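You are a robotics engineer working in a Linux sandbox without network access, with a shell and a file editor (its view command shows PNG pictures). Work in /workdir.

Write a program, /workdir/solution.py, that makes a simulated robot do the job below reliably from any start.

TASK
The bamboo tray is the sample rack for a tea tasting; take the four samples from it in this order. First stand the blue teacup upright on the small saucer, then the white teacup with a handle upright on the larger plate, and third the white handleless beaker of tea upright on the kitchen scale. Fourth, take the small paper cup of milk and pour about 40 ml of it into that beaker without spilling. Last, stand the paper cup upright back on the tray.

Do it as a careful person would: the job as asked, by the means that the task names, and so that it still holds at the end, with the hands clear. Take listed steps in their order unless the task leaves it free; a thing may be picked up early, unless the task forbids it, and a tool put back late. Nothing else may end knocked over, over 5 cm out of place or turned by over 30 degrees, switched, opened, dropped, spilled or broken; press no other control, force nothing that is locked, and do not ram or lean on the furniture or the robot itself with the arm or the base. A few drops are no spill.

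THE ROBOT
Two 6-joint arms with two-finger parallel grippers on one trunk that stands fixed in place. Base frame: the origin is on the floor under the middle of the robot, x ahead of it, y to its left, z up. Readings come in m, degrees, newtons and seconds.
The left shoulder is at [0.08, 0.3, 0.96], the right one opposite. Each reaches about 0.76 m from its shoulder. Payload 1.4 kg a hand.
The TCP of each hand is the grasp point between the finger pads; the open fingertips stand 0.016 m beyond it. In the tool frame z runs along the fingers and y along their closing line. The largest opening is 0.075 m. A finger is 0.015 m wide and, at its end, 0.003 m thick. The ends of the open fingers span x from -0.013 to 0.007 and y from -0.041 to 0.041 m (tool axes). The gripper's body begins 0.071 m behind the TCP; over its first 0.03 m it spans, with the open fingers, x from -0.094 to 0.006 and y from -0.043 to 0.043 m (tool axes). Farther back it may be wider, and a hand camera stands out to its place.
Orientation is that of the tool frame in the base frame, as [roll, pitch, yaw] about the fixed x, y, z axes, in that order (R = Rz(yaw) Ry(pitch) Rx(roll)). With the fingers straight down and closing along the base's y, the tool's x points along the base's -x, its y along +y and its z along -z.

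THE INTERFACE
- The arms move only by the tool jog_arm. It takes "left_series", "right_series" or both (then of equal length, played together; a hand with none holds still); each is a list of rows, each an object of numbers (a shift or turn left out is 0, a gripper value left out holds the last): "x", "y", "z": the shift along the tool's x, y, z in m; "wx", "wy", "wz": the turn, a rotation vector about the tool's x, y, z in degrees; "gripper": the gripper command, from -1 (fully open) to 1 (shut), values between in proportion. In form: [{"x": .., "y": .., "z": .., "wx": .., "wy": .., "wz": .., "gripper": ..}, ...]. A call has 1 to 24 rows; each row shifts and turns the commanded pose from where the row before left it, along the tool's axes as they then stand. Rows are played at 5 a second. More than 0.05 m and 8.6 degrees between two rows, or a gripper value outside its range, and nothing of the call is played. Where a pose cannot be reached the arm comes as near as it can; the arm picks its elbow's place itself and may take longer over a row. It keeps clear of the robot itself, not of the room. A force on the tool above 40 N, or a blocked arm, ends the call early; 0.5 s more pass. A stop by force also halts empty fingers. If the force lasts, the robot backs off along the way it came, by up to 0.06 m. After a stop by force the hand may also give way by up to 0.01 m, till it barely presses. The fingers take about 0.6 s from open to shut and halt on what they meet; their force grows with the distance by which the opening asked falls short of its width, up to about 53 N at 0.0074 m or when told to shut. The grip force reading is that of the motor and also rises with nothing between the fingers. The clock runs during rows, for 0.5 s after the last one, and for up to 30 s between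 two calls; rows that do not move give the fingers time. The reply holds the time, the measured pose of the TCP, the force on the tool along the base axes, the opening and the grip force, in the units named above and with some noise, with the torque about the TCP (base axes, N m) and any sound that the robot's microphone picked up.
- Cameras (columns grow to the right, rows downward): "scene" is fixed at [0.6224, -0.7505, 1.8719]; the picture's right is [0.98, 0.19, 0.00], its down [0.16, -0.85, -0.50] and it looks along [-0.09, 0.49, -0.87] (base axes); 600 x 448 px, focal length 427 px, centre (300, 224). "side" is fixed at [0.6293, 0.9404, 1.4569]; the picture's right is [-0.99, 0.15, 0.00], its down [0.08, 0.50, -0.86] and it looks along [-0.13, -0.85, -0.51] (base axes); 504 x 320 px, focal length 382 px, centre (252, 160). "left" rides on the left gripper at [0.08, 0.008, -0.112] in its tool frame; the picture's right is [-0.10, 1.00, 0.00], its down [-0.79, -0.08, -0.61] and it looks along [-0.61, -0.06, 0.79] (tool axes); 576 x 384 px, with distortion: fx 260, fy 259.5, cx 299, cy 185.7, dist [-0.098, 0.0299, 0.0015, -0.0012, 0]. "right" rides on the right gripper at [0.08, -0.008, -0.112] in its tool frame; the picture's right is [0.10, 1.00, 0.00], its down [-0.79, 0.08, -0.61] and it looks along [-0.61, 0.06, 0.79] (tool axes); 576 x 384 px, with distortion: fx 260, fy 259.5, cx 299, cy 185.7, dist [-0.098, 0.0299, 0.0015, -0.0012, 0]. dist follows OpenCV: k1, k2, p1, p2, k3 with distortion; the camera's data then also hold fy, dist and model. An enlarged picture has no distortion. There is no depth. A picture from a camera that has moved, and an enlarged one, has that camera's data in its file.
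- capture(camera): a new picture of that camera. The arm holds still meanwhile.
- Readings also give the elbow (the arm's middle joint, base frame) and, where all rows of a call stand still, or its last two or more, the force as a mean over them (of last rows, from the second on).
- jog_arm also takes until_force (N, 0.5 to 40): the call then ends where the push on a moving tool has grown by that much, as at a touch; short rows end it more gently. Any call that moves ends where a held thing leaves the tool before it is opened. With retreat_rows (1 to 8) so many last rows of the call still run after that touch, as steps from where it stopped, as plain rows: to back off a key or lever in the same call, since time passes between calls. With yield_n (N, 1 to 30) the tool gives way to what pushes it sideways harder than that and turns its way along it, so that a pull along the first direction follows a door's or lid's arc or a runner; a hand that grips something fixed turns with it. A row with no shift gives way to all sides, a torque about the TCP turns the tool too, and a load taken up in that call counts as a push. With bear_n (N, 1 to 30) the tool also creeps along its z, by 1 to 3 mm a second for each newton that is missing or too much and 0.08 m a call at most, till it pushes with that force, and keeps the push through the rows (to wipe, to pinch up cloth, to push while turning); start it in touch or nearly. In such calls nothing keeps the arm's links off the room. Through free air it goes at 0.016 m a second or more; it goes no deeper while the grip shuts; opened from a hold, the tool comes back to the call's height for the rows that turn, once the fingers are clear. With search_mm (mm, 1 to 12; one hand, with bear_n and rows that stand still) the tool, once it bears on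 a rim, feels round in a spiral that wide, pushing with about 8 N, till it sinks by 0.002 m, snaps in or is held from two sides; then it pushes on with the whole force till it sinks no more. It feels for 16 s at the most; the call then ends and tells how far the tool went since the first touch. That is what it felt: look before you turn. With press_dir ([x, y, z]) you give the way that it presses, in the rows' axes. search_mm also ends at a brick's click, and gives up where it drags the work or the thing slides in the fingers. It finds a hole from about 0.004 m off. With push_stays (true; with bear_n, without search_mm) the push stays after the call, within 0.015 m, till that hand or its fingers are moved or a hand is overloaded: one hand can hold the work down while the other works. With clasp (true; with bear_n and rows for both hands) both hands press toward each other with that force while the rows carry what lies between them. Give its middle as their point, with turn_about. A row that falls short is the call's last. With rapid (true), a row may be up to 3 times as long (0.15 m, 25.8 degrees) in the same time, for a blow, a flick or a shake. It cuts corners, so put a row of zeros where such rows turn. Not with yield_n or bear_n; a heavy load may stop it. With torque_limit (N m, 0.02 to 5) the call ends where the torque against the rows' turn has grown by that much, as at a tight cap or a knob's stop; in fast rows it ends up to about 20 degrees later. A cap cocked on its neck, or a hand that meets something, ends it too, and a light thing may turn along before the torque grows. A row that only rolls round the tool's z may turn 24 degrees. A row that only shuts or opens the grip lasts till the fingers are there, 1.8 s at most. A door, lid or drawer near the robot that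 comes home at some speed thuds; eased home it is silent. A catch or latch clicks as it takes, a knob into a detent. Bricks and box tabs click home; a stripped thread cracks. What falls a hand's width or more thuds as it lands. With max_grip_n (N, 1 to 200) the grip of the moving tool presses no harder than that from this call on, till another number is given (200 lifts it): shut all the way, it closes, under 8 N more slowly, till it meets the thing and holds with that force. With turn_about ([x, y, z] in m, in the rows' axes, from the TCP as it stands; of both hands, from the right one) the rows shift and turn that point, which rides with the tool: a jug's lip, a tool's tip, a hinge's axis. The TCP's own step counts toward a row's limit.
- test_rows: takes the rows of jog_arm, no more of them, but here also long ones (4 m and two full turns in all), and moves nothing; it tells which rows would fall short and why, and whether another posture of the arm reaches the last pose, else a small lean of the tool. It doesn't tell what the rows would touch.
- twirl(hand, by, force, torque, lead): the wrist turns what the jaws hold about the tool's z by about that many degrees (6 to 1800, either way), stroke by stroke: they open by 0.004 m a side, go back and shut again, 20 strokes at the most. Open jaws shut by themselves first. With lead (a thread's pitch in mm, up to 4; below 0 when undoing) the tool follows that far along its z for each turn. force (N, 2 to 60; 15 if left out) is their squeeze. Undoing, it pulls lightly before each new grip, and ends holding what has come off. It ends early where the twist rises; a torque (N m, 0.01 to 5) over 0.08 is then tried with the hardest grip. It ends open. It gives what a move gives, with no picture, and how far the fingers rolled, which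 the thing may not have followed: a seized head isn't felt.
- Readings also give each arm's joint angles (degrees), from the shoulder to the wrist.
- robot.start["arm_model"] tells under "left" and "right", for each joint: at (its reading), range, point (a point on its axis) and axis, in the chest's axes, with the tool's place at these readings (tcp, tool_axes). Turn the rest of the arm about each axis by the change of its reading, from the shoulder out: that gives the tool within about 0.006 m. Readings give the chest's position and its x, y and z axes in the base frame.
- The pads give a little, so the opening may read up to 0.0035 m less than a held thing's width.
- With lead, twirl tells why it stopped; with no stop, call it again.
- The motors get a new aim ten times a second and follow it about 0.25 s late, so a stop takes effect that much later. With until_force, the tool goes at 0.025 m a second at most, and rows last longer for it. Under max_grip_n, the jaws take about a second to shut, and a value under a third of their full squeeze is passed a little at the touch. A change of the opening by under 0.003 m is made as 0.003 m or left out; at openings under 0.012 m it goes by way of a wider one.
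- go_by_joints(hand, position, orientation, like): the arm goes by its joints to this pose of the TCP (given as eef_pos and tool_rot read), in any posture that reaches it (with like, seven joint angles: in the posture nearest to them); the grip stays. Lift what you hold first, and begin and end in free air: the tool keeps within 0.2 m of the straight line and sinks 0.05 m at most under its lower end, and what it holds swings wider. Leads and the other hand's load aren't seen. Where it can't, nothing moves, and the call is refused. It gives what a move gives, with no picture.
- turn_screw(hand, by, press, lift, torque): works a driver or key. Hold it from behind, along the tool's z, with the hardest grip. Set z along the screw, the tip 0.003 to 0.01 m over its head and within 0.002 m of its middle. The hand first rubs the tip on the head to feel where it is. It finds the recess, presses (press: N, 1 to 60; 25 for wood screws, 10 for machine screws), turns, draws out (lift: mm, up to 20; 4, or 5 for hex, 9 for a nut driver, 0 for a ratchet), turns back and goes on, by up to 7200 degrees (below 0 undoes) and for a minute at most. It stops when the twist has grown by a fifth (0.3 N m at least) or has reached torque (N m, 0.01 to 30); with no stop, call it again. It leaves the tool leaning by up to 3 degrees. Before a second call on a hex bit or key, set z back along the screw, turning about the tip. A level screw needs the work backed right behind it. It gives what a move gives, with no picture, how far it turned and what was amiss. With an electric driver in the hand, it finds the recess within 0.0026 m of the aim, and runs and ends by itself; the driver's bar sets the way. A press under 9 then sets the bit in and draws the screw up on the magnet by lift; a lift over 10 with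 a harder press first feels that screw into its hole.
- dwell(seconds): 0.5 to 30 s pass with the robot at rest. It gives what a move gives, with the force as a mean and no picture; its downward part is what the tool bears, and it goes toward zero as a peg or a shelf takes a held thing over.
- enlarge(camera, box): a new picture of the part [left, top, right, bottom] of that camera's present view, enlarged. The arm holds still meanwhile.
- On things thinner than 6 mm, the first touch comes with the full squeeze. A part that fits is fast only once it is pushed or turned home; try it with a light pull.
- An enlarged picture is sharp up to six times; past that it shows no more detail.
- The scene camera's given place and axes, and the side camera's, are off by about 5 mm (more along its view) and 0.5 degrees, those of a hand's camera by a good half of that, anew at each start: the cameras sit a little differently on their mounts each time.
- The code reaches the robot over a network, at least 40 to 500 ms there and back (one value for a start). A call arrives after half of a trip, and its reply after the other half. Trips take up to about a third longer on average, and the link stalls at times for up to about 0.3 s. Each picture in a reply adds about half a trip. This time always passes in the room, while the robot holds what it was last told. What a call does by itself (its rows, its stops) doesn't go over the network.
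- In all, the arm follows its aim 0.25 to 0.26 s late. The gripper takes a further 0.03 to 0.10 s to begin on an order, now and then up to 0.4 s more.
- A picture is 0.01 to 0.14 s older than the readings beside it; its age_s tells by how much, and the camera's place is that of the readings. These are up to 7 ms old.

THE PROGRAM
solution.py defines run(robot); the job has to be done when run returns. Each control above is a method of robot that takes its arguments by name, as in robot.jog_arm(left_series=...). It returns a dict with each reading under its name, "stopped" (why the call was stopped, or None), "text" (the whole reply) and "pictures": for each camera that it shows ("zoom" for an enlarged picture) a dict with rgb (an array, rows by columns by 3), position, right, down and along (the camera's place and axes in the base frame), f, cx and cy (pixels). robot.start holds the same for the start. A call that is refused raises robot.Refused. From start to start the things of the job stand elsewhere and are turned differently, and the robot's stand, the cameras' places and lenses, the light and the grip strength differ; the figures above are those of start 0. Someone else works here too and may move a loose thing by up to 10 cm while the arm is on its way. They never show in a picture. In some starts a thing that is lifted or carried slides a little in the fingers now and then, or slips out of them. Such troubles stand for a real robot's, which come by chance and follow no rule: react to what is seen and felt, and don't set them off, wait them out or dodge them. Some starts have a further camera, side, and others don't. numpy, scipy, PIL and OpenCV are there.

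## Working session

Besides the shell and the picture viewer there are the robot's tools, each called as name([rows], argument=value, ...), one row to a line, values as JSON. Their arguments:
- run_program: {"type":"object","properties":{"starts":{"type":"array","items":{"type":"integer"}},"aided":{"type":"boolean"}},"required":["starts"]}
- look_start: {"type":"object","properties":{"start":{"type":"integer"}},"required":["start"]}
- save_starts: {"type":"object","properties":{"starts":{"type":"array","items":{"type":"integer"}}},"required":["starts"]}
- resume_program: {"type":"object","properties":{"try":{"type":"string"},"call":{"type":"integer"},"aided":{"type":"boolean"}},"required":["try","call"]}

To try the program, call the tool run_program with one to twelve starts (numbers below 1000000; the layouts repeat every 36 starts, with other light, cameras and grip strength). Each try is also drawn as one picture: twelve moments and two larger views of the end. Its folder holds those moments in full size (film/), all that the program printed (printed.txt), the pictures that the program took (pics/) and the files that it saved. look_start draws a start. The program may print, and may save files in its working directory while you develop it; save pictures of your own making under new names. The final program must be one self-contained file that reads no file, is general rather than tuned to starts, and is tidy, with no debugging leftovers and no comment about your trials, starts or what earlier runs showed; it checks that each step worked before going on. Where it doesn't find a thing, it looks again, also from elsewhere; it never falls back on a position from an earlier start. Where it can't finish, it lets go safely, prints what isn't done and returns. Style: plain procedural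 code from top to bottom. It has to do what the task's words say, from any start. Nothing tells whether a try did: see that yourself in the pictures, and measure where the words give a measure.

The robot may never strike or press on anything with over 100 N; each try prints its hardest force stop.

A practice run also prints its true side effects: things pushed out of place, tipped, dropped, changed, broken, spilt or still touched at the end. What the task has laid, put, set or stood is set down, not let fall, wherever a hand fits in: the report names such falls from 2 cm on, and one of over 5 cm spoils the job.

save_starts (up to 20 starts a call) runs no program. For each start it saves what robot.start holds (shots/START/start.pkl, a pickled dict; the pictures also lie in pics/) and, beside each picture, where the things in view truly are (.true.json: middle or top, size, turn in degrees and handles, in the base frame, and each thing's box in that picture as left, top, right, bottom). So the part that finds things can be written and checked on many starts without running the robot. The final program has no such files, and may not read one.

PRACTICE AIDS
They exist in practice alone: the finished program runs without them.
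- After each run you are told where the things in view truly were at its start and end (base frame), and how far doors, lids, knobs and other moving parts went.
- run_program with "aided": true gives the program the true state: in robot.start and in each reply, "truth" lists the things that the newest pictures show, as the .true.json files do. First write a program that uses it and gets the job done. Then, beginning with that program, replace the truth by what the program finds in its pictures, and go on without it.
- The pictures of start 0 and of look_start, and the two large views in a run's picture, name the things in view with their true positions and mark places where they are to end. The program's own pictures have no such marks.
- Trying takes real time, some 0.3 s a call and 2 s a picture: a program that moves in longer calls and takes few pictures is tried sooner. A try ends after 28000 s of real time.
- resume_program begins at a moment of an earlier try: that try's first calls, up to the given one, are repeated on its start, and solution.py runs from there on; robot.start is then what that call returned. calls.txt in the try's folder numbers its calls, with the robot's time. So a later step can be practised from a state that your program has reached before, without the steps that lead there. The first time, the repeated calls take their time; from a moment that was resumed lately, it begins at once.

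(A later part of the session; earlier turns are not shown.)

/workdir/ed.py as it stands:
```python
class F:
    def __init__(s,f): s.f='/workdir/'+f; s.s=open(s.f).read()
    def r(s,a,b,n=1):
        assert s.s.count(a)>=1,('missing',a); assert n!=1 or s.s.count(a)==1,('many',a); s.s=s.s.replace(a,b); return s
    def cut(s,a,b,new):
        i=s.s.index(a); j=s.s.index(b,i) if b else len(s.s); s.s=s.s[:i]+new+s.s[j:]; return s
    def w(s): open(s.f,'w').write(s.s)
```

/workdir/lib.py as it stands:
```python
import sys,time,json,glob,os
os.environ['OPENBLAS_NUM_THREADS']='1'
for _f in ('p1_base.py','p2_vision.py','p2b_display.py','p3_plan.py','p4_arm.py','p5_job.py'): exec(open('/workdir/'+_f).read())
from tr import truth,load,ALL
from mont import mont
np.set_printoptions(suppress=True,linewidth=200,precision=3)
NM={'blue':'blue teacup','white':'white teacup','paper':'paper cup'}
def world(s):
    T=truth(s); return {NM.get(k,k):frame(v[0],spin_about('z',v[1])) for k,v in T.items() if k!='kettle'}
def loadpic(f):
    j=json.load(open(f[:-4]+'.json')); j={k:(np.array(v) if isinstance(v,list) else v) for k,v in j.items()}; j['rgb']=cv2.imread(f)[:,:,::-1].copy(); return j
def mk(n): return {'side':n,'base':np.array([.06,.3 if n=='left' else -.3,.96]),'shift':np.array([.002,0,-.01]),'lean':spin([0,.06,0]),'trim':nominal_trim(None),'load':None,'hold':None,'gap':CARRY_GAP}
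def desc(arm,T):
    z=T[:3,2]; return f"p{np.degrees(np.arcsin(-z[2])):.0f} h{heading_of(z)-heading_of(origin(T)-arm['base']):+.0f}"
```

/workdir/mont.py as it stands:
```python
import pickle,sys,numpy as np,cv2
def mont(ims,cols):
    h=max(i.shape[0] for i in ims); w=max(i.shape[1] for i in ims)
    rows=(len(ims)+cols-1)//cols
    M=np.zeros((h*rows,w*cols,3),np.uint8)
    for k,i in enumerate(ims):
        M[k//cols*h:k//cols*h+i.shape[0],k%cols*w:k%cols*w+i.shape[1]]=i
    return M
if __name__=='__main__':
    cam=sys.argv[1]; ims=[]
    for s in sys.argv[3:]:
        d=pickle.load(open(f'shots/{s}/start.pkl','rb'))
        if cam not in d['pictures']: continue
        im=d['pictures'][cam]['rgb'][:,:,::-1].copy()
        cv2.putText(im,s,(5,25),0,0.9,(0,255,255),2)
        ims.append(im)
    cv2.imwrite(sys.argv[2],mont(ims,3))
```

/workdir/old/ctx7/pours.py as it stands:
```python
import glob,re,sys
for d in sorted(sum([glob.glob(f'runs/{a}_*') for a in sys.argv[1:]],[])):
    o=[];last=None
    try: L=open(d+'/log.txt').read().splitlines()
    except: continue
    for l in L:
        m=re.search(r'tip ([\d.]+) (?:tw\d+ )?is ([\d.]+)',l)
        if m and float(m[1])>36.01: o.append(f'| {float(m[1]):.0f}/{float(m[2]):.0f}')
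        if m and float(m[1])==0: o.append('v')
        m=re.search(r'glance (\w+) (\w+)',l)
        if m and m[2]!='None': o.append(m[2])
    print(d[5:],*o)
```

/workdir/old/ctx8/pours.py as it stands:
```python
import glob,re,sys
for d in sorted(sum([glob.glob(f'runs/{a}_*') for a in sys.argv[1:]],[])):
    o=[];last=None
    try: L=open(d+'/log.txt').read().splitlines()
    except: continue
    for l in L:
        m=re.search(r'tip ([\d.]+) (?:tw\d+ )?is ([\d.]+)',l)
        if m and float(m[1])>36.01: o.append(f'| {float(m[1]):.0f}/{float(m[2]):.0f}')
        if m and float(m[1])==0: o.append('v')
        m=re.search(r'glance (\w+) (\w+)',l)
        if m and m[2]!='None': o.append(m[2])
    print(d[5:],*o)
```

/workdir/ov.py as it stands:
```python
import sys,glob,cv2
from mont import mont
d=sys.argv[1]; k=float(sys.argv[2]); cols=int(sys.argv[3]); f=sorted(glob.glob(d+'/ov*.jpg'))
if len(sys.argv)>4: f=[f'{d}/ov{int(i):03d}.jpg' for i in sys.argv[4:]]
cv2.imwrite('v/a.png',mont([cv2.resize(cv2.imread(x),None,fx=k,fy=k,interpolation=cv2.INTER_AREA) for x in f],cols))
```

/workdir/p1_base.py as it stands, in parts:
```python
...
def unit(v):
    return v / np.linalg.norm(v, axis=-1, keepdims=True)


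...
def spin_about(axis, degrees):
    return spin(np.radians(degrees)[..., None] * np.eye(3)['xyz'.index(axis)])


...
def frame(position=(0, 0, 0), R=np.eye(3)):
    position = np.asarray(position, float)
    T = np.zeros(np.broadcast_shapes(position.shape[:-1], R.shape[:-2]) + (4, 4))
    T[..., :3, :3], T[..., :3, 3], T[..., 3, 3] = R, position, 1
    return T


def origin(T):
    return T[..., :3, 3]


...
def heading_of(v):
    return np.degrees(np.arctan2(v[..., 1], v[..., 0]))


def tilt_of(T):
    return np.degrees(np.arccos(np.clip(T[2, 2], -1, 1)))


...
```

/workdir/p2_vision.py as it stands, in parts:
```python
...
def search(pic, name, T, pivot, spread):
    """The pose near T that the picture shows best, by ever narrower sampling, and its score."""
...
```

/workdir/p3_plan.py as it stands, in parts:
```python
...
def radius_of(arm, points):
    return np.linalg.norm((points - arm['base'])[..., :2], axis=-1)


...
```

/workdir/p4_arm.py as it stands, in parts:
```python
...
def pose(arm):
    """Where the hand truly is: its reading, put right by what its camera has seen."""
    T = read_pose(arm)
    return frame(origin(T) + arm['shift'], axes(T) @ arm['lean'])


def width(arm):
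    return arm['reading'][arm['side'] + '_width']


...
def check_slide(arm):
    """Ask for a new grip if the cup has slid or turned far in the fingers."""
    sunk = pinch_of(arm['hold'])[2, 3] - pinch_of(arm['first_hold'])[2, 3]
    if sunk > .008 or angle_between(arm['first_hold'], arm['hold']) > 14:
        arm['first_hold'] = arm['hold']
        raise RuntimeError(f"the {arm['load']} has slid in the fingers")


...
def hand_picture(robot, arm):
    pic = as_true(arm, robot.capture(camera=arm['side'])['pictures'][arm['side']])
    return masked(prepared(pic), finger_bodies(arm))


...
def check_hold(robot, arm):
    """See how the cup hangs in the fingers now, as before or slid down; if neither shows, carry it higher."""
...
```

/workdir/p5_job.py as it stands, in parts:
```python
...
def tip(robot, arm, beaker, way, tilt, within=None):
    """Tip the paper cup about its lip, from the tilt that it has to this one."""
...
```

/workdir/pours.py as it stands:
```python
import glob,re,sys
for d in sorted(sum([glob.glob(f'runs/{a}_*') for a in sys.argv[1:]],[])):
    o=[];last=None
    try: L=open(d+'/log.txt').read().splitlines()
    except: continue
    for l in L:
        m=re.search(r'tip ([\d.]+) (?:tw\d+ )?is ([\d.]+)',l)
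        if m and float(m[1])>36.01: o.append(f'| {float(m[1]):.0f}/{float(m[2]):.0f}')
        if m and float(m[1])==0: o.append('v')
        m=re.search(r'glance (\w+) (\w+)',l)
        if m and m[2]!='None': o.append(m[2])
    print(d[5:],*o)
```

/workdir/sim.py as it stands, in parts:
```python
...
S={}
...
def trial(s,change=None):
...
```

```bash
cd /workdir; python3 pours.py 027; grep -n -E "PICK|PUT|tip |weigh|Interr|LOOKOUT| hold|lowered|shut|REJ" runs/027_start217/log.txt | sed -n '/PICK beaker/,$p' | cut -c1-190 | head -90
```

```text
027_start109 300 300 300 300 300 300 | 45/44 300 300 300 | 52/51 300 300 300 | 58/57 300 300 300 | 64/63 303 311 314 316 318 322 321 322 322 322 | 67/66 324 329 333 333 333 | 68/68 332 334 337 v 337 337 337
027_start120 300 300 300 | 45/44 | 52/52 | 58/58 | 64/64 v 321 321 321 | 60/59 | 67/67 v 330 330 330 | 63/63 | 69/69 v 346 346 346
027_start189 300 300 300 | 45/44 | 52/51 | 58/58 | 64/63 v 323 323 323 | 60/59 | 67/67 v 342 344 344 344
027_start217 300 300 300 v 300 300 300 | 45/44 300 300 300 | 52/51 300 300 300 | 58/58 300 300 300 | 64/63 304 313 317 318 321 321 321 | 67/67 323 329 329 331 332 333 334 337 v 336 338 338 338
027_start223 300 300 300 300 300 300 | 45/44 300 300 300 | 52/52 300 300 300 | 58/58 300 300 300 | 64/64 308 320 324 325 327 327 328 329 330 332 332 332 | 65/65 329 332 332 332 | 66/66 330 334 339 v 338 339 339 339
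027_start225 300 300 300 300 300 300 | 45/45 300 300 300 | 52/52 | 58/57 | 64/63 v 343 343 343
027_start228 300 300 300 300 300 300 | 45/45 300 300 300 | 52/52 299 300 300 300 | 58/58 300 300 300 | 64/63 304 313 316 316 316 | 68/68 324 338 v 342 342 342
027_start229 300 300 300 | 45/45 | 52/52 | 58/58 | 64/64 v 321 321 321 | 60/60 | 67/67 v 338 338 338
027_start230 300 300 300 300 300 300 | 45/44 300 300 300 | 52/51 300 300 300 | 58/57 297 298 300 301 301 301 | 64/63 313 326 331 332 332 332 | 65/65 332 333 333 333 | 66/66 334 342 v 344 344 344
027_start231 300 300 300 300 300 300 | 45/44 300 300 300 | 52/52 300 300 300 | 58/58 300 302 302 302 | 64/63 309 326 330 333 335 336 v 337 337 337
91:[175 264s] PICK beaker
96:[190 292s]  shut l room 40 p[664 215 980] pitch 34 lag[0 0 6] r[-0.4 -0.5 -0.2] w9.1
99:[196 299s]  hold l room 41 p[664 215 989] pitch 33 lag[ -9   3 -20] r[1.8 3.9 0.2] w8.4 cup[649 179 923] tilt 3.0 true[648 160 922] 2
100:[196 299s] PUT scale
104:[198 303s]  hold l room 41 p[664 214 988] pitch 32 lag[ -9   3 -21] r[ 1.9  3.9 -0.1] w8.4 cup[649 175 923] tilt 0.5 true[648 158 920] 4
111:[209 316s]  hold l room 48 p[ 654  277 1000] pitch 32 lag[ -8   0 -36] r[ 1.3  5.5 -0.6] w8.4 cup[646 236 936] tilt 0.6 true[645 219 932] 3
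117:[216 326s]  hold l room 49 p[ 651  343 1004] pitch 33 lag[ -8  -1 -35] r[ 0.8  5.5 -0.6] w8.4 cup[650 301 939] tilt 0.8 true[650 284 936] 3
123:[227 339s]  hold l room 43 p[ 661  408 1004] pitch 33 lag[-11  -2 -24] r[ 0.3  4.8 -0.6] w8.4 cup[669 367 938] tilt 0.9 true[668 350 936] 3
128:[239 354s]   sight ov37 beaker d [ 2 -1  0] tilt [-1.2 -0.8] q0.59 s0.80 m0.00 REJECTED
129:[239 354s]   sight ov38 beaker d [ 1  0 11] tilt [ 0.4 -1. ] q0.58 s0.78 m0.00 REJECTED
130:[239 354s]  hold l room 25 p[ 671  477 1001] pitch 34 lag[-11  -2 -21] r[-0.3  4.9 -0.3] w8.4 cup[686 438 936] tilt 0.2 true[686 420 934] 3
133:[242 357s]   sight ov40 beaker d [-1  0  9] tilt [1.5 3.6] q0.53 s0.82 m0.00 REJECTED
134:[242 357s]  hold l room 25 p[ 671  477 1001] pitch 34 lag[-11  -2 -21] r[-0.3  4.9 -0.3] w8.4 cup[685 438 936] tilt 1.7 true[686 420 934] 3
135:[252 372s]  lowered miss [1 1 1] l room 31 p[671 478 993] pitch 33 lag[0 1 3] r[ 0.4 -0.4 -0.2] w8.4 cup[687 438 929] tilt 0.6 true[687 420 926] 5
140:[267 395s]   weigh True {'before': 300, 'poured': 0, 'known': True, 'tilt': 36.0, 'camera': 'scene'}
141:[267 395s] PICK paper cup
146:[282 422s]  shut l room 55 p[ 492  142 1007] pitch 27 lag[1 2 5] r[ 0.  -0.8  0.4] w7.2
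149:[287 427s]  hold l room 57 p[ 492  142 1019] pitch 27 lag[-2  3 -2] r[-0.1  0.8  0.2] w3.0 cup[502 177 916] tilt 1.0 true[503 163 915] 3
150:[287 427s] PUT BACK
154:[292 434s]  hold l room 58 p[ 492  142 1029] pitch 26 lag[ -3   3 -15] r[0.7 2.5 0.1] w3.0 cup[502 177 925] tilt 1.5 true[503 162 925] 2
158:[297 439s]  hold l room 53 p[ 483  146 1030] pitch 25 lag[ -4   1 -10] r[0.7 2.3 0.2] w3.0 cup[498 179 926] tilt 0.4 true[497 163 927] 1
159:[303 447s]  lowered miss [ 2 -2 -3] l room 51 p[ 486  143 1017] pitch 24 lag[ 0 -1  3] r[-0.6 -1.1 -0.1] w3.0 cup[502 176 913] tilt 1.2 true[501 162 916] 1
161:[312 461s] PICK paper cup
166:[327 489s]  shut l room 56 p[ 492  144 1008] pitch 27 lag[1 2 7] r[-0.1 -1.   0.2] w8.4
168:[330 492s]  hold l room 59 p[ 491  144 1018] pitch 27 lag[ -4   3 -11] r[ 0.2  1.9 -0. ] w7.2 cup[500 177 927] tilt 0.8 true[501 162 923] 2
171:[332 494s]  hold l room 59 p[ 490  145 1019] pitch 28 lag[ -4   3 -10] r[ 0.2  1.8 -0.1] w7.2 cup[502 177 927] tilt 2.4 true[500 163 925] 2
175:[337 501s]  hold l room 69 p[ 526  167 1028] pitch 30 lag[-6  2 -6] r[ 0.1  1.4 -0.1] w5.7 cup[541 198 934] tilt 3.7 true[538 183 931] 4
179:[341 506s]  hold l room 64 p[ 554  195 1031] pitch 33 lag[-6  0 -5] r[-0.1  1.   0.3] w6.1 cup[565 228 938] tilt 1.4 true[564 211 937] 0
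185:[349 516s]  hold l room 53 p[ 611  254 1030] pitch 35 lag[-5  0 -4] r[0.  1.1 0.5] w6.1 cup[619 288 937] tilt 0.7 true[620 271 935] 1
191:[359 529s]  hold l room 8 p[ 678  301 1029] pitch 36 lag[ -3  -1 -16] r[-0.4  2.6 -0.2] w5.7 cup[686 333 936] tilt 0.6 true[688 316 931] 2
195:[368 540s]  hold l room 7 p[ 678  302 1032] pitch 36 lag[ -2   0 -16] r[-0.3  2.5 -0.2] w4.6 cup[692 335 940] tilt 3.2 true[692 319 933] 2
199:[377 553s]  tip 0.0 tw18 is 0.5 w4.6 room 3 lip[-22 -98  42] true lip[ -20 -100   38] 2
200:[377 553s] PUT BACK
204:[380 555s]  hold l room 12 p[ 653  303 1029] pitch 40 lag[ -3   0 -16] r[-0.4  2.6 -0. ] w4.6 cup[666 335 936] tilt 1.0 true[667 319 930] 2
210:[387 564s]  hold l room 39 p[ 612  234 1027] pitch 41 lag[ -3   3 -15] r[0.4 2.3 0.1] w4.6 cup[624 267 934] tilt 0.2 true[626 253 928] 3
216:[395 575s]  hold l room 24 p[ 617  149 1016] pitch 41 lag[-6  4 -6] r[ 0.   1.5 -0.3] w4.6 cup[630 180 923] tilt 0.3 true[632 166 918] 3
217:[395 575s] PUT BACK
221:[398 579s]  hold l room 25 p[ 617  148 1017] pitch 41 lag[-4  4 -5] r[0.1 1.2 0. ] w4.6 cup[630 180 923] tilt 0.3 true[632 166 918] 3
226:[411 593s]  hold l room 32 p[ 598  143 1018] pitch 42 lag[ -3   3 -14] r[ 0.4  2.1 -0.6] w4.6 cup[606 177 925] tilt 0.7 true[608 162 918] 4
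227:[415 600s]  lowered miss [2 0 3] l room 39 p[ 602  143 1012] pitch 40 lag[1 0 3] r[-0.5 -1.1  0.1] w4.6 cup[612 175 919] tilt 1.3 true[613 159 916] 2
229:[424 614s] PICK paper cup
234:[439 643s]  shut l room 53 p[ 607  139 1007] pitch 27 lag[1 1 9] r[ 0.  -1.3  0.1] w6.5
236:[442 646s]  hold l room 54 p[ 606  140 1018] pitch 27 lag[ -5   3 -12] r[0.4 2.  0. ] w5.3 cup[617 172 925] tilt 2.1 true[613 157 924] 3
239:[446 651s]  hold l room 52 p[ 606  140 1019] pitch 29 lag[-4  3  1] r[-0.1  0.8  0. ] w5.3 cup[616 174 925] tilt 1.9 true[612 158 926] 2
245:[454 662s]  hold l room 44 p[ 654  208 1030] pitch 30 lag[-6  0 -3] r[ 0.   1.2 -0.2] w5.3 cup[659 242 936] tilt 0.7 true[655 224 938] 1
251:[461 671s]  hold l room 17 p[ 692  280 1033] pitch 31 lag[-4 -1 -3] r[-0.2  1.1 -0.1] w4.6 cup[699 317 938] tilt 2.3 true[695 298 937] 2
256:[468 680s]  hold l room 10 p[ 688  300 1035] pitch 34 lag[ -3  -1 -18] r[-0.   2.8 -0. ] w4.6 cup[689 334 940] tilt 0.3 true[688 316 937] 2
262:[478 692s]  hold l room 29 p[ 669  300 1031] pitch 34 lag[-5 -2 -5] r[-0.3  1.4  0.1] w4.6 cup[676 333 933] tilt 0.3 true[674 316 934] 2
265:[486 705s]  tip 36.0 tw12 is 36.1 w4.6 room 3 lip[  0 -32  39] true lip[ -2 -35  40] 36
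267:[487 705s]  hold l room 3 p[ 679  342 1089] pitch 21 lag[  2   2 -20] r[-0.2  2.5 -0. ] w4.6 cup[687 312 990] tilt 36.2 true[686 324 960] 36
270:[491 710s]  tip 36.0 tw12 is 36.3 w4.6 room 4 lip[ -2 -33  39] true lip[ -6 -36  44] 36
271:[492 711s]  tip 36.0 tw12 is 36.2 w4.6 room 2 lip[ -2 -33  42] true lip[ -7 -36  47] 36
275:[497 716s]   weigh True {'before': 300, 'poured': 0, 'known': False, 'tilt': 36.0, 'camera': 'scene'}
276:[498 718s]  tip 44.7 tw12 is 44.0 w4.6 room 2 lip[ -3 -24  51] true lip[ -7 -26  57] 44
280:[503 723s]   weigh True {'before': 300, 'poured': 0, 'known': False, 'tilt': 44.7, 'camera': 'scene'}
281:[504 725s]  tip 51.8 tw12 is 51.3 w4.6 room 2 lip[ -2 -15  56] true lip[ -6 -17  62] 51
285:[509 730s]   weigh True {'before': 300, 'poured': 0, 'known': False, 'tilt': 51.8, 'camera': 'scene'}
286:[510 732s]  tip 57.8 tw12 is 57.5 w4.6 room 7 lip[  0 -15  47] true lip[ -3 -17  54] 57
290:[515 737s]   weigh True {'before': 300, 'poured': 0, 'known': False, 'tilt': 57.8, 'camera': 'scene'}
291:[516 739s]  tip 63.7 tw12 is 63.4 w4.6 room 13 lip[  1 -15  42] true lip[ -2 -17  48] 63
299:[529 752s]   weigh True {'before': 300, 'poured': 21, 'known': False, 'tilt': 63.7, 'camera': 'scene'}
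300:[530 755s]  tip 67.2 tw12 is 67.1 w4.2 room 17 lip[  1 -15  43] true lip[ -1 -17  48] 66
309:[545 771s]   weigh True {'before': 300, 'poured': 37, 'known': False, 'tilt': 67.2, 'camera': 'scene'}
310:[549 781s]  tip 0.0 tw12 is 0.7 w3.8 room 12 lip[ -3 -97  42] true lip[ -5 -99  45] 3
315:[556 788s]   weigh True {'before': 300, 'poured': 38, 'known': True, 'tilt': 67.2, 'camera': 'scene'}
316:[556 788s] PUT tray
319:[558 790s]  hold l room 21 p[ 674  302 1034] pitch 34 lag[ -2   1 -14] r[-0.2  2.   0.1] w3.8 cup[686 331 937] tilt 3.0 true[681 320 937] 3
325:[565 799s]  hold l room 48 p[ 630  230 1031] pitch 36 lag[ -1   2 -12] r[ 0.2  1.8 -0.1] w3.4 cup[645 261 935] tilt 1.0 true[641 248 936] 1
331:[572 809s]  hold l room 55 p[ 590  154 1021] pitch 37 lag[ -2   4 -11] r[ 0.2  1.7 -0. ] w3.4 cup[609 185 923] tilt 2.8 true[602 171 927] 1
337:[580 820s]  hold l room 47 p[ 569   70 1025] pitch 39 lag[-3  4 -1] r[-0.   0.6  0.1] w3.4 cup[585 100 925] tilt 0.7 true[580  86 929] 1
341:[586 825s]  hold l room 48 p[ 561   48 1026] pitch 38 lag[-3  4  3] r[-0.2  0.4  0.1] w3.4 cup[579  79 927] tilt 0.4 true[574  65 931] 1
342:[592 834s]  lowered miss [ 1 -1 -6] l room 49 p[ 562   48 1009] pitch 38 lag[0 1 3] r[-0.6 -0.5  0. ] w3.4 cup[581  78 910] tilt 0.8 true[575  64 916] 0
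```

View /workdir/runs/027_start217/film.png

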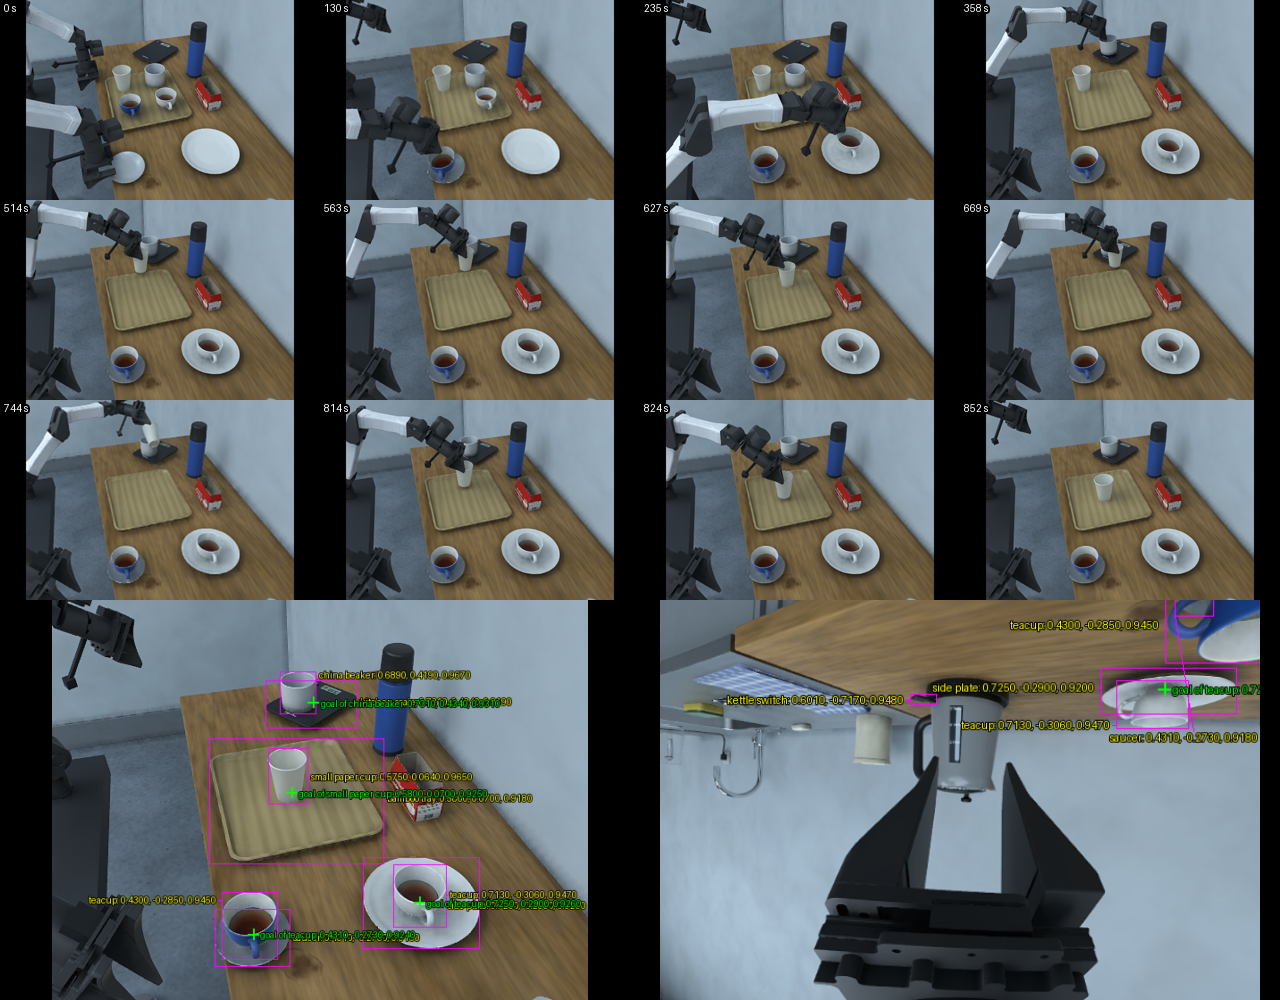

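```bash
cd /workdir && grep -n -E "PICK|PUT|tip |weigh|Interr|LOOKOUT| hold|lowered|shut|REJ" runs/027_start225/log.txt | sed -n '/PICK paper/,$p' | cut -c1-190 | head -40; python3 ov.py runs/027_start217 .8 2 36 37 39 40
```

```text
144:[271 316s] PICK paper cup
149:[285 338s]  shut l room 51 p[ 501  162 1008] pitch 29 lag[0 2 6] r[-0.  -0.7  0.4] w7.8
151:[288 340s]  hold l room 54 p[ 500  162 1016] pitch 29 lag[ -4   2 -13] r[0.  1.8 0.1] w6.6 cup[509 196 924] tilt 2.1 true[499 211 922] 2
154:[291 343s]  hold l room 57 p[ 499  163 1018] pitch 31 lag[-6  3 -8] r[0.8 1.5 0.1] w6.6 cup[504 196 926] tilt 0.6 true[495 210 926] 1
160:[298 350s]  hold l room 59 p[ 517  234 1025] pitch 32 lag[ -5   0 -10] r[-0.1  1.5  0.1] w6.6 cup[519 267 933] tilt 0.5 true[510 278 933] 0
166:[305 357s]  hold l room 61 p[ 522  309 1032] pitch 32 lag[ -5   0 -10] r[-0.4  1.3 -0. ] w6.6 cup[520 342 940] tilt 0.4 true[512 352 939] 1
171:[311 362s]  hold l room 61 p[ 521  326 1039] pitch 32 lag[-5  0 -2] r[-0.6  1.  -0.1] w6.6 cup[520 359 947] tilt 0.3 true[512 368 946] 1
174:[317 370s]  tip 36.0 tw0 is 35.2 w6.6 room 50 lip[  1 -30  44] true lip[  1 -31  49] 37
176:[318 370s]  hold l room 50 p[ 520  369 1087] pitch 26 lag[-5  1 -9] r[0.2 1.4 0.3] w6.6 cup[520 344 993] tilt 35.1 true[511 379 969] 37
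179:[323 375s]  tip 36.0 tw0 is 35.9 w6.6 room 50 lip[  1 -32  43] true lip[  4 -31  48] 38
180:[324 375s]  tip 36.0 tw0 is 35.9 w6.6 room 50 lip[  2 -32  43] true lip[  5 -31  48] 38
184:[329 378s]   weigh True {'before': 300, 'poured': 0, 'known': False, 'tilt': 36.0, 'camera': 'scene'}
185:[330 380s]  tip 44.7 tw0 is 44.6 w6.6 room 42 lip[ -2 -25  38] true lip[  1 -25  45] 46
189:[335 384s]   weigh True {'before': 300, 'poured': 0, 'known': False, 'tilt': 44.7, 'camera': 'scene'}
190:[336 386s]  tip 51.8 tw0 is 51.6 w3.9 room 35 lip[  0 -15  41] true lip[ 20 -17  46] 57
192:[337 386s]   weigh False {'before': 300, 'poured': 0, 'known': False, 'tilt': 51.8, 'camera': 'scene'}
193:[338 388s]  tip 57.8 tw0 is 57.2 w3.9 room 31 lip[  0 -15  40] true lip[ 20 -17  47] 62
195:[339 388s]   weigh False {'before': 300, 'poured': 0, 'known': False, 'tilt': 57.8, 'camera': 'scene'}
196:[340 389s]  tip 63.7 tw0 is 62.9 w3.9 room 28 lip[  2 -14  41] true lip[ 22 -16  49] 68
198:[341 389s]   weigh False {'before': 300, 'poured': 0, 'known': False, 'tilt': 63.7, 'camera': 'scene'}
199:[346 402s]  tip 0.0 tw0 is 0.7 w3.9 room 63 lip[  2 -99  38] true lip[ 19 -96  36] 13
201:[347 402s]   weigh False {'before': 300, 'poured': 0, 'known': False, 'tilt': 63.7, 'camera': 'scene'}
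202:[347 402s] PUT tray
206:[351 405s]  hold l room 63 p[ 520  328 1035] pitch 34 lag[ -3   1 -12] r[-0.6  1.8  0.3] w3.9 cup[543 358 940] tilt 12.6 true[527 374 930] 13
212:[359 413s]  hold l room 52 p[ 517  254 1034] pitch 46 lag[-4  2 -3] r[0.  0.6 0. ] w3.9 cup[527 288 938] tilt 0.2 true[519 303 942] 0
213:[359 413s] PUT BACK
217:[362 416s]  hold l room 52 p[ 518  253 1034] pitch 46 lag[-3  2 -3] r[-0.4  0.7  0.1] w3.9 cup[526 287 938] tilt 0.1 true[519 301 941] 0
223:[370 424s]  hold l room 55 p[ 525  177 1020] pitch 46 lag[-3  2  0] r[ 0.3  0.3 -0.1] w3.9 cup[536 210 926] tilt 0.4 true[530 227 926] 1
226:[372 426s]  hold l room 56 p[ 526  177 1016] pitch 45 lag[-3  2 -1] r[ 0.3  0.5 -0.1] w3.9 cup[537 211 922] tilt 0.3 true[531 226 922] 1
227:[377 431s]  lowered miss [ 1  0 -1] l room 58 p[ 527  178 1009] pitch 45 lag[1 0 3] r[-0.1 -0.5 -0.2] w3.9 cup[539 210 915] tilt 0.5 true[532 225 916] 1
232:[391 447s]   weigh True {'before': 300, 'poured': 43, 'known': True, 'tilt': 63.7, 'camera': 'scene'}
233:[391 447s] PICK paper cup
238:[409 472s]  shut l room 57 p[ 548  247 1005] pitch 46 lag[-2 -1  2] r[-0.6 -0.1 -0.4] w5.1
240:[415 476s]  hold l room 55 p[ 548  246 1012] pitch 46 lag[-4  1  0] r[ 0.2  0.5 -0.1] w4.7 cup[542 212 923] tilt 0.8 true[531 222 924] 2
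241:[415 476s] PUT tray
244:[418 479s]  hold l room 52 p[ 549  246 1014] pitch 46 lag[-3  1 -1] r[ 0.4 -0.1 -0.4] w4.7 cup[543 212 926] tilt 0.6 true[531 222 927] 1
250:[425 486s]  hold l room 49 p[ 586  181 1015] pitch 46 lag[-3  3  0] r[0.4 0.1 0.1] w4.7 cup[580 146 926] tilt 1.9 true[568 161 928] 1
255:[434 494s]  hold l room 37 p[ 601  144 1014] pitch 49 lag[-2  3 -5] r[0.3 0.9 0.1] w4.7 cup[591 111 925] tilt 0.2 true[581 125 925] 1
256:[440 501s]  lowered miss [-2  1 -2] l room 46 p[ 598  146 1003] pitch 48 lag[-2  2  3] r[-0.2 -0.4  0.1] w4.7 cup[589 112 914] tilt 0.4 true[578 125 916] 0
```

View /workdir/v/a.png

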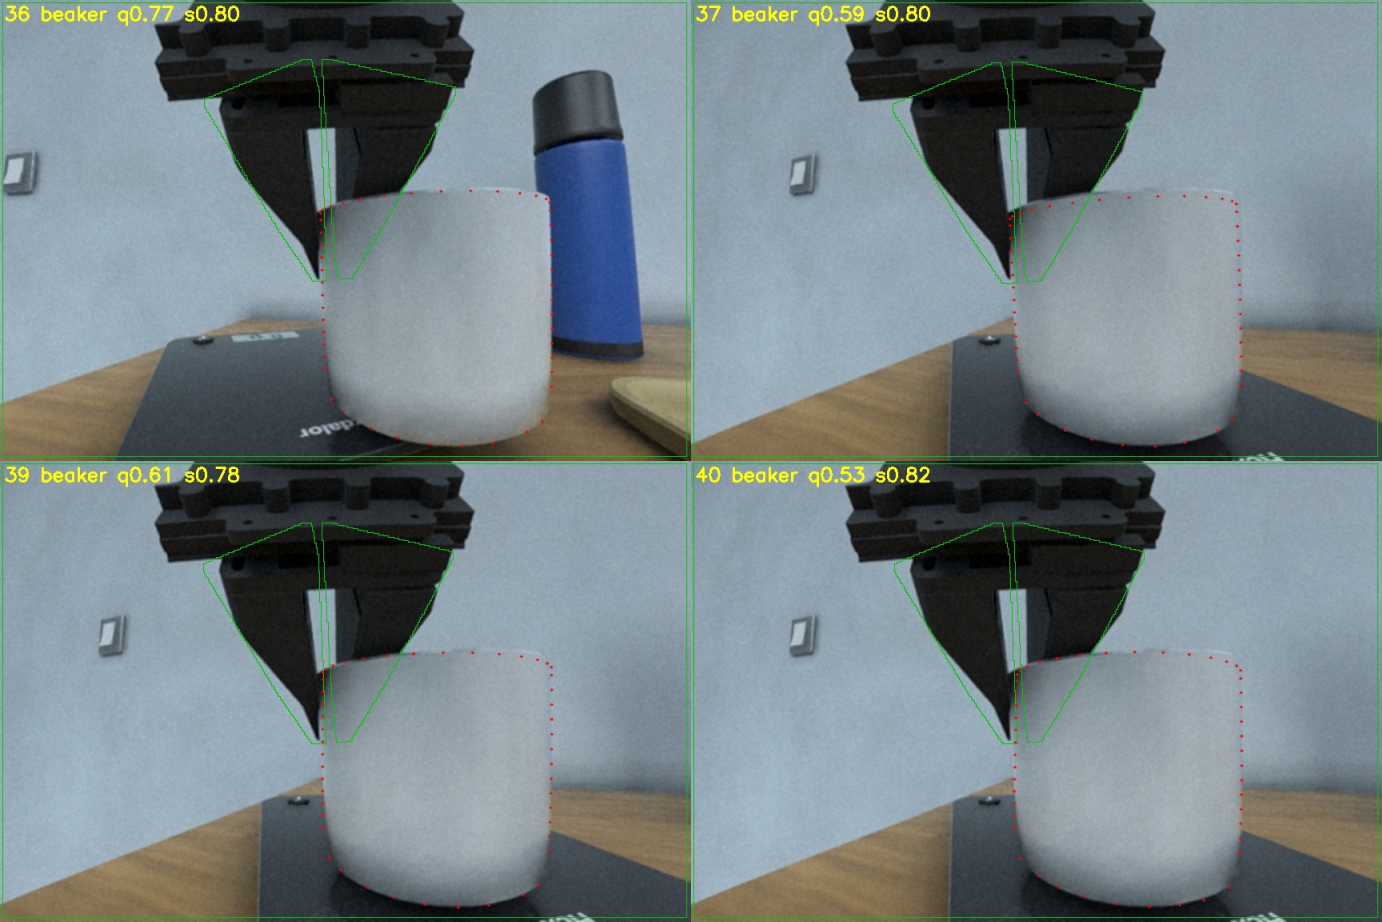

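```bash
cd /workdir && cat > e3.py <<'EOF'
from ed import F
f=F('p4_arm.py')
f.r('''def pressing(arm):''','''def grip_changed(arm):
    """Whether the fingers' opening has changed since the held cup was last looked at, as it does in a slide."""
    return abs(width(arm) - arm['opening']) > .0005


def pressing(arm):''')
f.r('''    pic, tool = hand_picture(robot, arm), pose(arm)
    cup, pivot =''','''    pic, tool, arm['opening'] = hand_picture(robot, arm), pose(arm), width(arm)
    cup, pivot =''')
f.w()
f=F('p5_job.py')
f.r("        opening = width(arm)\n","").r("abs(width(arm) - opening) > .0005:","grip_changed(arm):")
f.r('''        further = tilt > milk['tilt']
        milk['known'] = False
        tip(robot, arm, things['beaker'], way, tilt)
        milk['tilt'] = max(milk['tilt'], tilt)
''','''        milk['known'] = False
        tip(robot, arm, things['beaker'], way, tilt)
        if grip_changed(arm):
            check_hold(robot, arm)
            tilt = tilt_of(pose(arm) @ arm['hold'])
        further, milk['tilt'] = tilt > milk['tilt'], max(tilt, milk['tilt'])
        check_slide(arm)
''')
f.w()
f=F('sim.py')
f.r("hand_picture=recognise=check_hold=","grip_changed=hand_picture=recognise=check_hold=").w()
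EOF
python3 e3.py; cat > lay.py <<'EOF'
from lib import *
for s in range(20):
    W=world(s); L,R=mk('left'),mk('right')
    print(s,*[f"{n} {origin(W[n])[:2].round(2)} r{radius_of(a,origin(W[n])):.3f}" for n,a in (('scale',L),('plate',R),('saucer',R),('tray',R))], f"scale yaw {heading_of(W['scale'][:3,0]):.0f}")
EOF
python3 lay.py; grep -h -o '"name": "[^"]*"' shots/*/pics/*scene.true.json | sort | uniq -c
```

```text
0 scale [0.65 0.37] r0.599 plate [ 0.67 -0.45] r0.625 saucer [ 0.44 -0.42] r0.397 tray [ 0.58 -0.03] r0.586 scale yaw -4
1 scale [0.73 0.43] r0.684 plate [ 0.72 -0.29] r0.665 saucer [ 0.43 -0.27] r0.372 tray [0.58 0.07] r0.638 scale yaw 124
2 scale [0.59 0.42] r0.547 plate [ 0.74 -0.32] r0.678 saucer [ 0.47 -0.3 ] r0.407 tray [0.58 0.07] r0.638 scale yaw -46
3 scale [0.52 0.44] r0.484 plate [ 0.73 -0.32] r0.667 saucer [ 0.44 -0.31] r0.382 tray [0.58 0.07] r0.638 scale yaw -109
4 scale [0.6  0.44] r0.554 plate [ 0.72 -0.4 ] r0.666 saucer [ 0.48 -0.34] r0.417 tray [0.58 0.02] r0.611 scale yaw 59
5 scale [0.62 0.43] r0.572 plate [ 0.75 -0.35] r0.689 saucer [ 0.43 -0.32] r0.369 tray [0.53 0.02] r0.569 scale yaw 126
6 scale [0.5  0.43] r0.460 plate [ 0.7  -0.39] r0.646 saucer [ 0.48 -0.26] r0.421 tray [0.58 0.07] r0.638 scale yaw 89
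7 scale [0.62 0.4 ] r0.565 plate [ 0.77 -0.25] r0.712 saucer [ 0.46 -0.29] r0.398 tray [0.53 0.07] r0.598 scale yaw -68
8 scale [0.43 0.51] r0.429 plate [ 0.71 -0.25] r0.655 saucer [ 0.4  -0.22] r0.345 tray [0.53 0.12] r0.630 scale yaw 2
9 scale [0.5  0.45] r0.464 plate [ 0.7  -0.23] r0.640 saucer [ 0.47 -0.25] r0.417 tray [0.58 0.12] r0.668 scale yaw 14
10 scale [0.49 0.45] r0.459 plate [ 0.73 -0.38] r0.675 saucer [ 0.49 -0.26] r0.433 tray [0.58 0.07] r0.638 scale yaw -42
11 scale [0.7  0.32] r0.643 plate [ 0.74 -0.38] r0.685 saucer [ 0.49 -0.32] r0.431 tray [ 0.58 -0.03] r0.586 scale yaw 113
12 scale [0.45 0.41] r0.402 plate [ 0.74 -0.38] r0.685 saucer [ 0.47 -0.26] r0.416 tray [0.53 0.02] r0.569 scale yaw -167
13 scale [0.71 0.37] r0.654 plate [ 0.72 -0.38] r0.666 saucer [ 0.48 -0.45] r0.443 tray [ 0.58 -0.03] r0.586 scale yaw 109
14 scale [0.57 0.5 ] r0.545 plate [ 0.73 -0.31] r0.673 saucer [ 0.5  -0.23] r0.440 tray [0.58 0.07] r0.638 scale yaw -17
15 scale [0.57 0.45] r0.533 plate [ 0.71 -0.39] r0.655 saucer [ 0.43 -0.3 ] r0.368 tray [0.58 0.07] r0.638 scale yaw 84
16 scale [0.65 0.4 ] r0.600 plate [ 0.67 -0.36] r0.609 saucer [ 0.42 -0.19] r0.379 tray [0.53 0.07] r0.598 scale yaw -116
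17 scale [0.46 0.43] r0.425 plate [ 0.72 -0.38] r0.663 saucer [ 0.44 -0.31] r0.383 tray [0.53 0.02] r0.569 scale yaw 72
18 scale [0.57 0.42] r0.524 plate [ 0.71 -0.37] r0.658 saucer [ 0.4  -0.25] r0.344 tray [0.53 0.02] r0.569 scale yaw -100
19 scale [0.51 0.52] r0.499 plate [ 0.62 -0.28] r0.563 saucer [ 0.4  -0.21] r0.347 tray [0.53 0.07] r0.598 scale yaw -105
    100 "name": "bamboo tray"
    100 "name": "china beaker"
      5 "name": "kettle lid"
     33 "name": "kettle switch"
      5 "name": "kettle"
     84 "name": "kitchen scale tare button"
    100 "name": "kitchen scale"
     60 "name": "left crockery cupboard door"
     55 "name": "right crockery cupboard door"
    100 "name": "saucer"
    100 "name": "side plate"
    100 "name": "small paper cup"
    200 "name": "teacup"
     10 "name": "top supply unit drawer"
```

```bash
cd /workdir && cat > far.py <<'EOF'
import sys
argv=sys.argv; sys.argv=['x']
src=open('sim.py').read().split("if __name__")[0]; exec(src)
for a in argv[1:]:
    s,r,yaw=[float(v) for v in a.split(',')]
    def ch(W):
        p=origin(W['scale']); d=unit((p-[.06,.3,0])*[1,1,0]); W['scale']=frame([.06,.3,p[2]]+r*d,spin_about('z',yaw))
    res=trial(int(s),ch); print(a,*res,'beaker r %.3f'%radius_of(mk('left'),origin(S['W']['beaker'])),flush=True)
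EOF
(python3 far.py 1,.684,-90 1,.684,0 1,.71,124 1,.71,0 > s_a.txt 2>&1 & python3 far.py 1,.66,-90 1,.71,-90 1,.73,90 1,.684,-135 > s_b.txt 2>&1; wait); cat s_a.txt s_b.txt | cut -c1-400
```

```text
1,.684,-90  r45 r32 l30 l26 [tw6 s-1 hid0] room 9 gap 8 cgap 19 x 430 z 951 calls 189 13s [] beaker r 0.673
1,.684,0  r45 r32 l30 LOOK h0.0 d0.37 e32 l28 [tw6 s-1 hid3] l28 [tw6 s-1 hid3] room 17 gap 8 cgap 19 x 430 z 937 calls 276 18s [] beaker r 0.659
1,.71,124  r45 r32 l30 l28 [tw6 s-1 hid0] room 12 gap 8 cgap 19 x 430 z 937 calls 187 13s [] beaker r 0.665
1,.71,0  r45 r32 l28 LOOK h0.0 d0.39 e30 l26 [tw12 s-1 hid3] l26 [tw12 s-1 hid3] room 5 gap 8 cgap 18 x 430 z 938 calls 276 18s [] beaker r 0.685
1,.66,-90  r45 r32 l32 l30 [tw6 s-1 hid0] room 19 gap 8 cgap 19 x 430 z 951 calls 186 13s [] beaker r 0.649
1,.71,-90  r45 r32 l26 l22 [tw12 s-1 hid0] room 6 gap 8 cgap 18 x 430 z 952 calls 194 13s [] beaker r 0.699
1,.73,90  r45 r32 l30 l26 [tw12 s-1 hid0] room 7 gap 8 cgap 18 x 430 z 938 calls 190 14s [] beaker r 0.684
1,.684,-135  r45 r32 l30 l28 [tw6 s-1 hid0] room 11 gap 8 cgap 19 x 430 z 937 calls 186 13s [] beaker r 0.665
```

```bash
cd /workdir && cat > creep.py <<'EOF'
import glob,re,sys
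rows=[]
for d in sorted(sum([glob.glob(f'runs/{a}_*') for a in sys.argv[1:]],[])):
    try: L=open(d+'/log.txt').read().splitlines()
    except: continue
    cur=None;name=None
    for l in L:
        if 'PICK' in l: name=l.split('PICK ')[1]; cur=None
        m=re.search(r'(shut|hold|lowered).* pitch (\d+) .* w([\d.]+)',l)
        if m and name=='paper cup':
            if m[1]=='shut': cur=[d[5:],[(int(m[2]),float(m[3]))]]; rows.append(cur)
            elif cur and float((re.search(r'tilt ([\d.]+)',l) or [0,0])[1])<20: cur[1].append((int(m[2]),float(m[3])))
        if ' tip 36' in l and cur and cur[1][-1]!='|': cur[1].append('|')
for r in sorted(rows,key=lambda r:r[1][0]):
    if r[1][0][0]<44: print(r[0],' '.join(f'{p[0]}/{p[1]}' if p!='|' else p for p in r[1])[:170])
EOF
python3 creep.py 022 023 026 027
```

```text
026_start109 27/6.0 27/6.0 28/6.0 31/6.0 33/6.0 | 33/5.7 34/5.7 34/5.7 34/5.7 34/5.7 33/5.7
027_start109 27/6.0 28/5.4 31/5.4 31/5.4 31/5.4 31/5.4 | 31/5.1 32/5.1 32/5.1 32/5.1 32/5.1 32/5.1
027_start217 27/6.5 27/5.3 29/5.3 30/5.3 31/4.6 34/4.6 34/4.6 | 34/3.8 36/3.4 37/3.4 39/3.4 38/3.4 38/3.4
026_start109 27/6.9 27/6.0 29/5.7 30/1.5 28/1.5 23/1.5 22/1.5 | 21/1.2 22/1.2 21/1.2 21/1.2 21/1.2 20/1.2
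026_start109 27/7.2 27/5.7 30/4.8 35/4.8 35/4.8 35/4.8 37/4.8 36/4.8 36/4.8 37/4.8 34/4.8
027_start217 27/7.2 27/3.0 26/3.0 25/3.0 24/3.0
027_start229 27/7.3 27/5.9 29/5.9 29/5.9 30/5.9 30/5.9 31/5.9 31/5.9 | 31/5.9 32/5.9 31/5.9 31/5.9 30/5.9 31/5.9 31/5.9
027_start109 27/8.4 27/5.1 37/5.1 37/5.1 36/5.1
027_start217 27/8.4 27/7.2 28/7.2 30/5.7 33/6.1 35/6.1 36/5.7 36/4.6 40/4.6 41/4.6 41/4.6 41/4.6 42/4.6 40/4.6
022_start181 28/6.4 28/5.8 29/5.8 30/5.8 31/5.8 31/5.8 | 32/5.5 33/5.5 33/5.5 33/5.5 33/5.5 32/5.2
026_start109 28/7.5 28/5.4 32/5.4 34/5.4 35/5.4 39/5.4 38/5.1 40/5.1 41/5.1 41/5.1
027_start229 29/7.0 29/5.6 31/5.6 33/5.6 33/5.6 34/5.6 34/5.6 | 34/5.6 34/5.6 34/5.6 34/5.6 34/5.6 34/5.6 32/5.6
027_start225 29/7.8 29/6.6 31/6.6 32/6.6 32/6.6 32/6.6 | 34/3.9 46/3.9 46/3.9 46/3.9 45/3.9 45/3.9
022_start193 31/6.4 31/5.5 34/5.5 35/5.5 35/5.5 36/5.5 | 36/5.3 36/5.3 36/5.3 37/5.3 37/5.3 37/5.3 36/5.3
023_start196 31/7.4 31/6.7 32/6.7 33/6.7 35/6.7 36/6.7 | 36/5.9 37/5.9 36/5.9 36/5.9 37/5.9 37/5.9
026_start108 33/6.6 33/5.7 35/5.7 36/5.7 36/5.7 37/5.5 | 38/5.5 38/5.3 38/5.3 38/5.3 38/5.3 38/5.3 38/5.3
022_start190 35/5.7 34/5.5 37/5.5 38/5.5 39/5.5 39/5.5 38/5.5 | 38/5.5 38/5.5 | 39/5.5 | 39/5.5 39/5.5 39/5.5 39/5.5 39/5.5 39/5.5 39/5.5
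022_start190 35/7.7 35/7.0 36/7.0 37/7.0 38/7.0 38/6.5 40/6.5 40/6.5 | 40/4.0 50/4.0 | 51/4.0 50/4.0 50/4.0 52/4.0 51/4.0 51/4.0
026_start182 37/6.8 37/6.2 39/6.0 40/6.0 40/6.0 40/6.0 | 40/6.0 | 40/5.9 40/5.9 40/5.9 41/5.9 40/5.9 41/5.8
022_start180 37/7.0 37/6.2 38/6.2 39/6.2 39/6.2 38/6.2 | 38/5.9 40/5.9 40/5.9 40/5.9 40/5.9 40/5.9 41/5.9
022_start190 37/7.0 37/6.3 39/6.3 40/6.3 40/6.3 40/5.7 42/5.7 | 42/5.5 | 46/4.0 | 53/4.0 53/4.0 52/4.0 53/4.0 53/4.0 54/4.0
022_start191 37/7.0 37/6.2 37/6.2 39/6.2 39/6.2 | 39/5.9 39/5.9 39/5.9 40/5.9 41/5.9 40/5.9
026_start190 37/7.3 37/6.7 38/6.7 40/6.5 40/6.5 41/6.5 40/6.5 | 40/6.3 40/6.3 | 40/5.5 44/5.5 44/5.3 46/5.3 47/5.3 47/5.3 46/5.3
026_start184 39/6.3 39/6.0 40/6.0 40/6.0 41/6.0 40/6.0 40/6.0 | 40/5.7 41/6.0 41/5.4 44/5.4 45/5.4 46/5.4 44/5.4
026_start187 39/6.6 39/5.9 40/5.9 40/5.9 40/3.0 41/3.0 41/3.0 42/3.0 40/3.0
023_start187 39/6.9 39/6.6 40/6.6 41/6.6 41/6.6 41/6.6 | 42/6.3 43/6.3 43/5.9 44/5.3 47/5.3 47/5.3 47/5.3
026_start187 40/7.9 39/7.3 41/7.3 41/7.3 41/7.3 | 41/6.6 41/6.6 42/5.9 47/5.9 49/5.9 49/5.9 48/5.9
023_start184 42/5.7 42/5.4 42/5.4 42/5.4 42/5.4 42/4.8 44/4.8 44/4.8 | 46/4.2 49/4.2 50/4.2 50/4.2 51/4.2 51/4.2 51/4.2 51/4.2
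023_start195 43/6.0 43/5.6 44/5.6 46/5.6 46/5.6 46/4.7 48/4.7 | 49/4.3 50/4.3 50/4.3 50/4.0 54/4.0 54/4.0 55/4.0
027_start231 43/6.2 43/5.6 45/5.6 45/5.6 45/5.6 45/5.6 46/5.6 | 45/5.3 46/5.3 46/5.3 46/5.3 46/5.3 46/5.3 46/5.3
```

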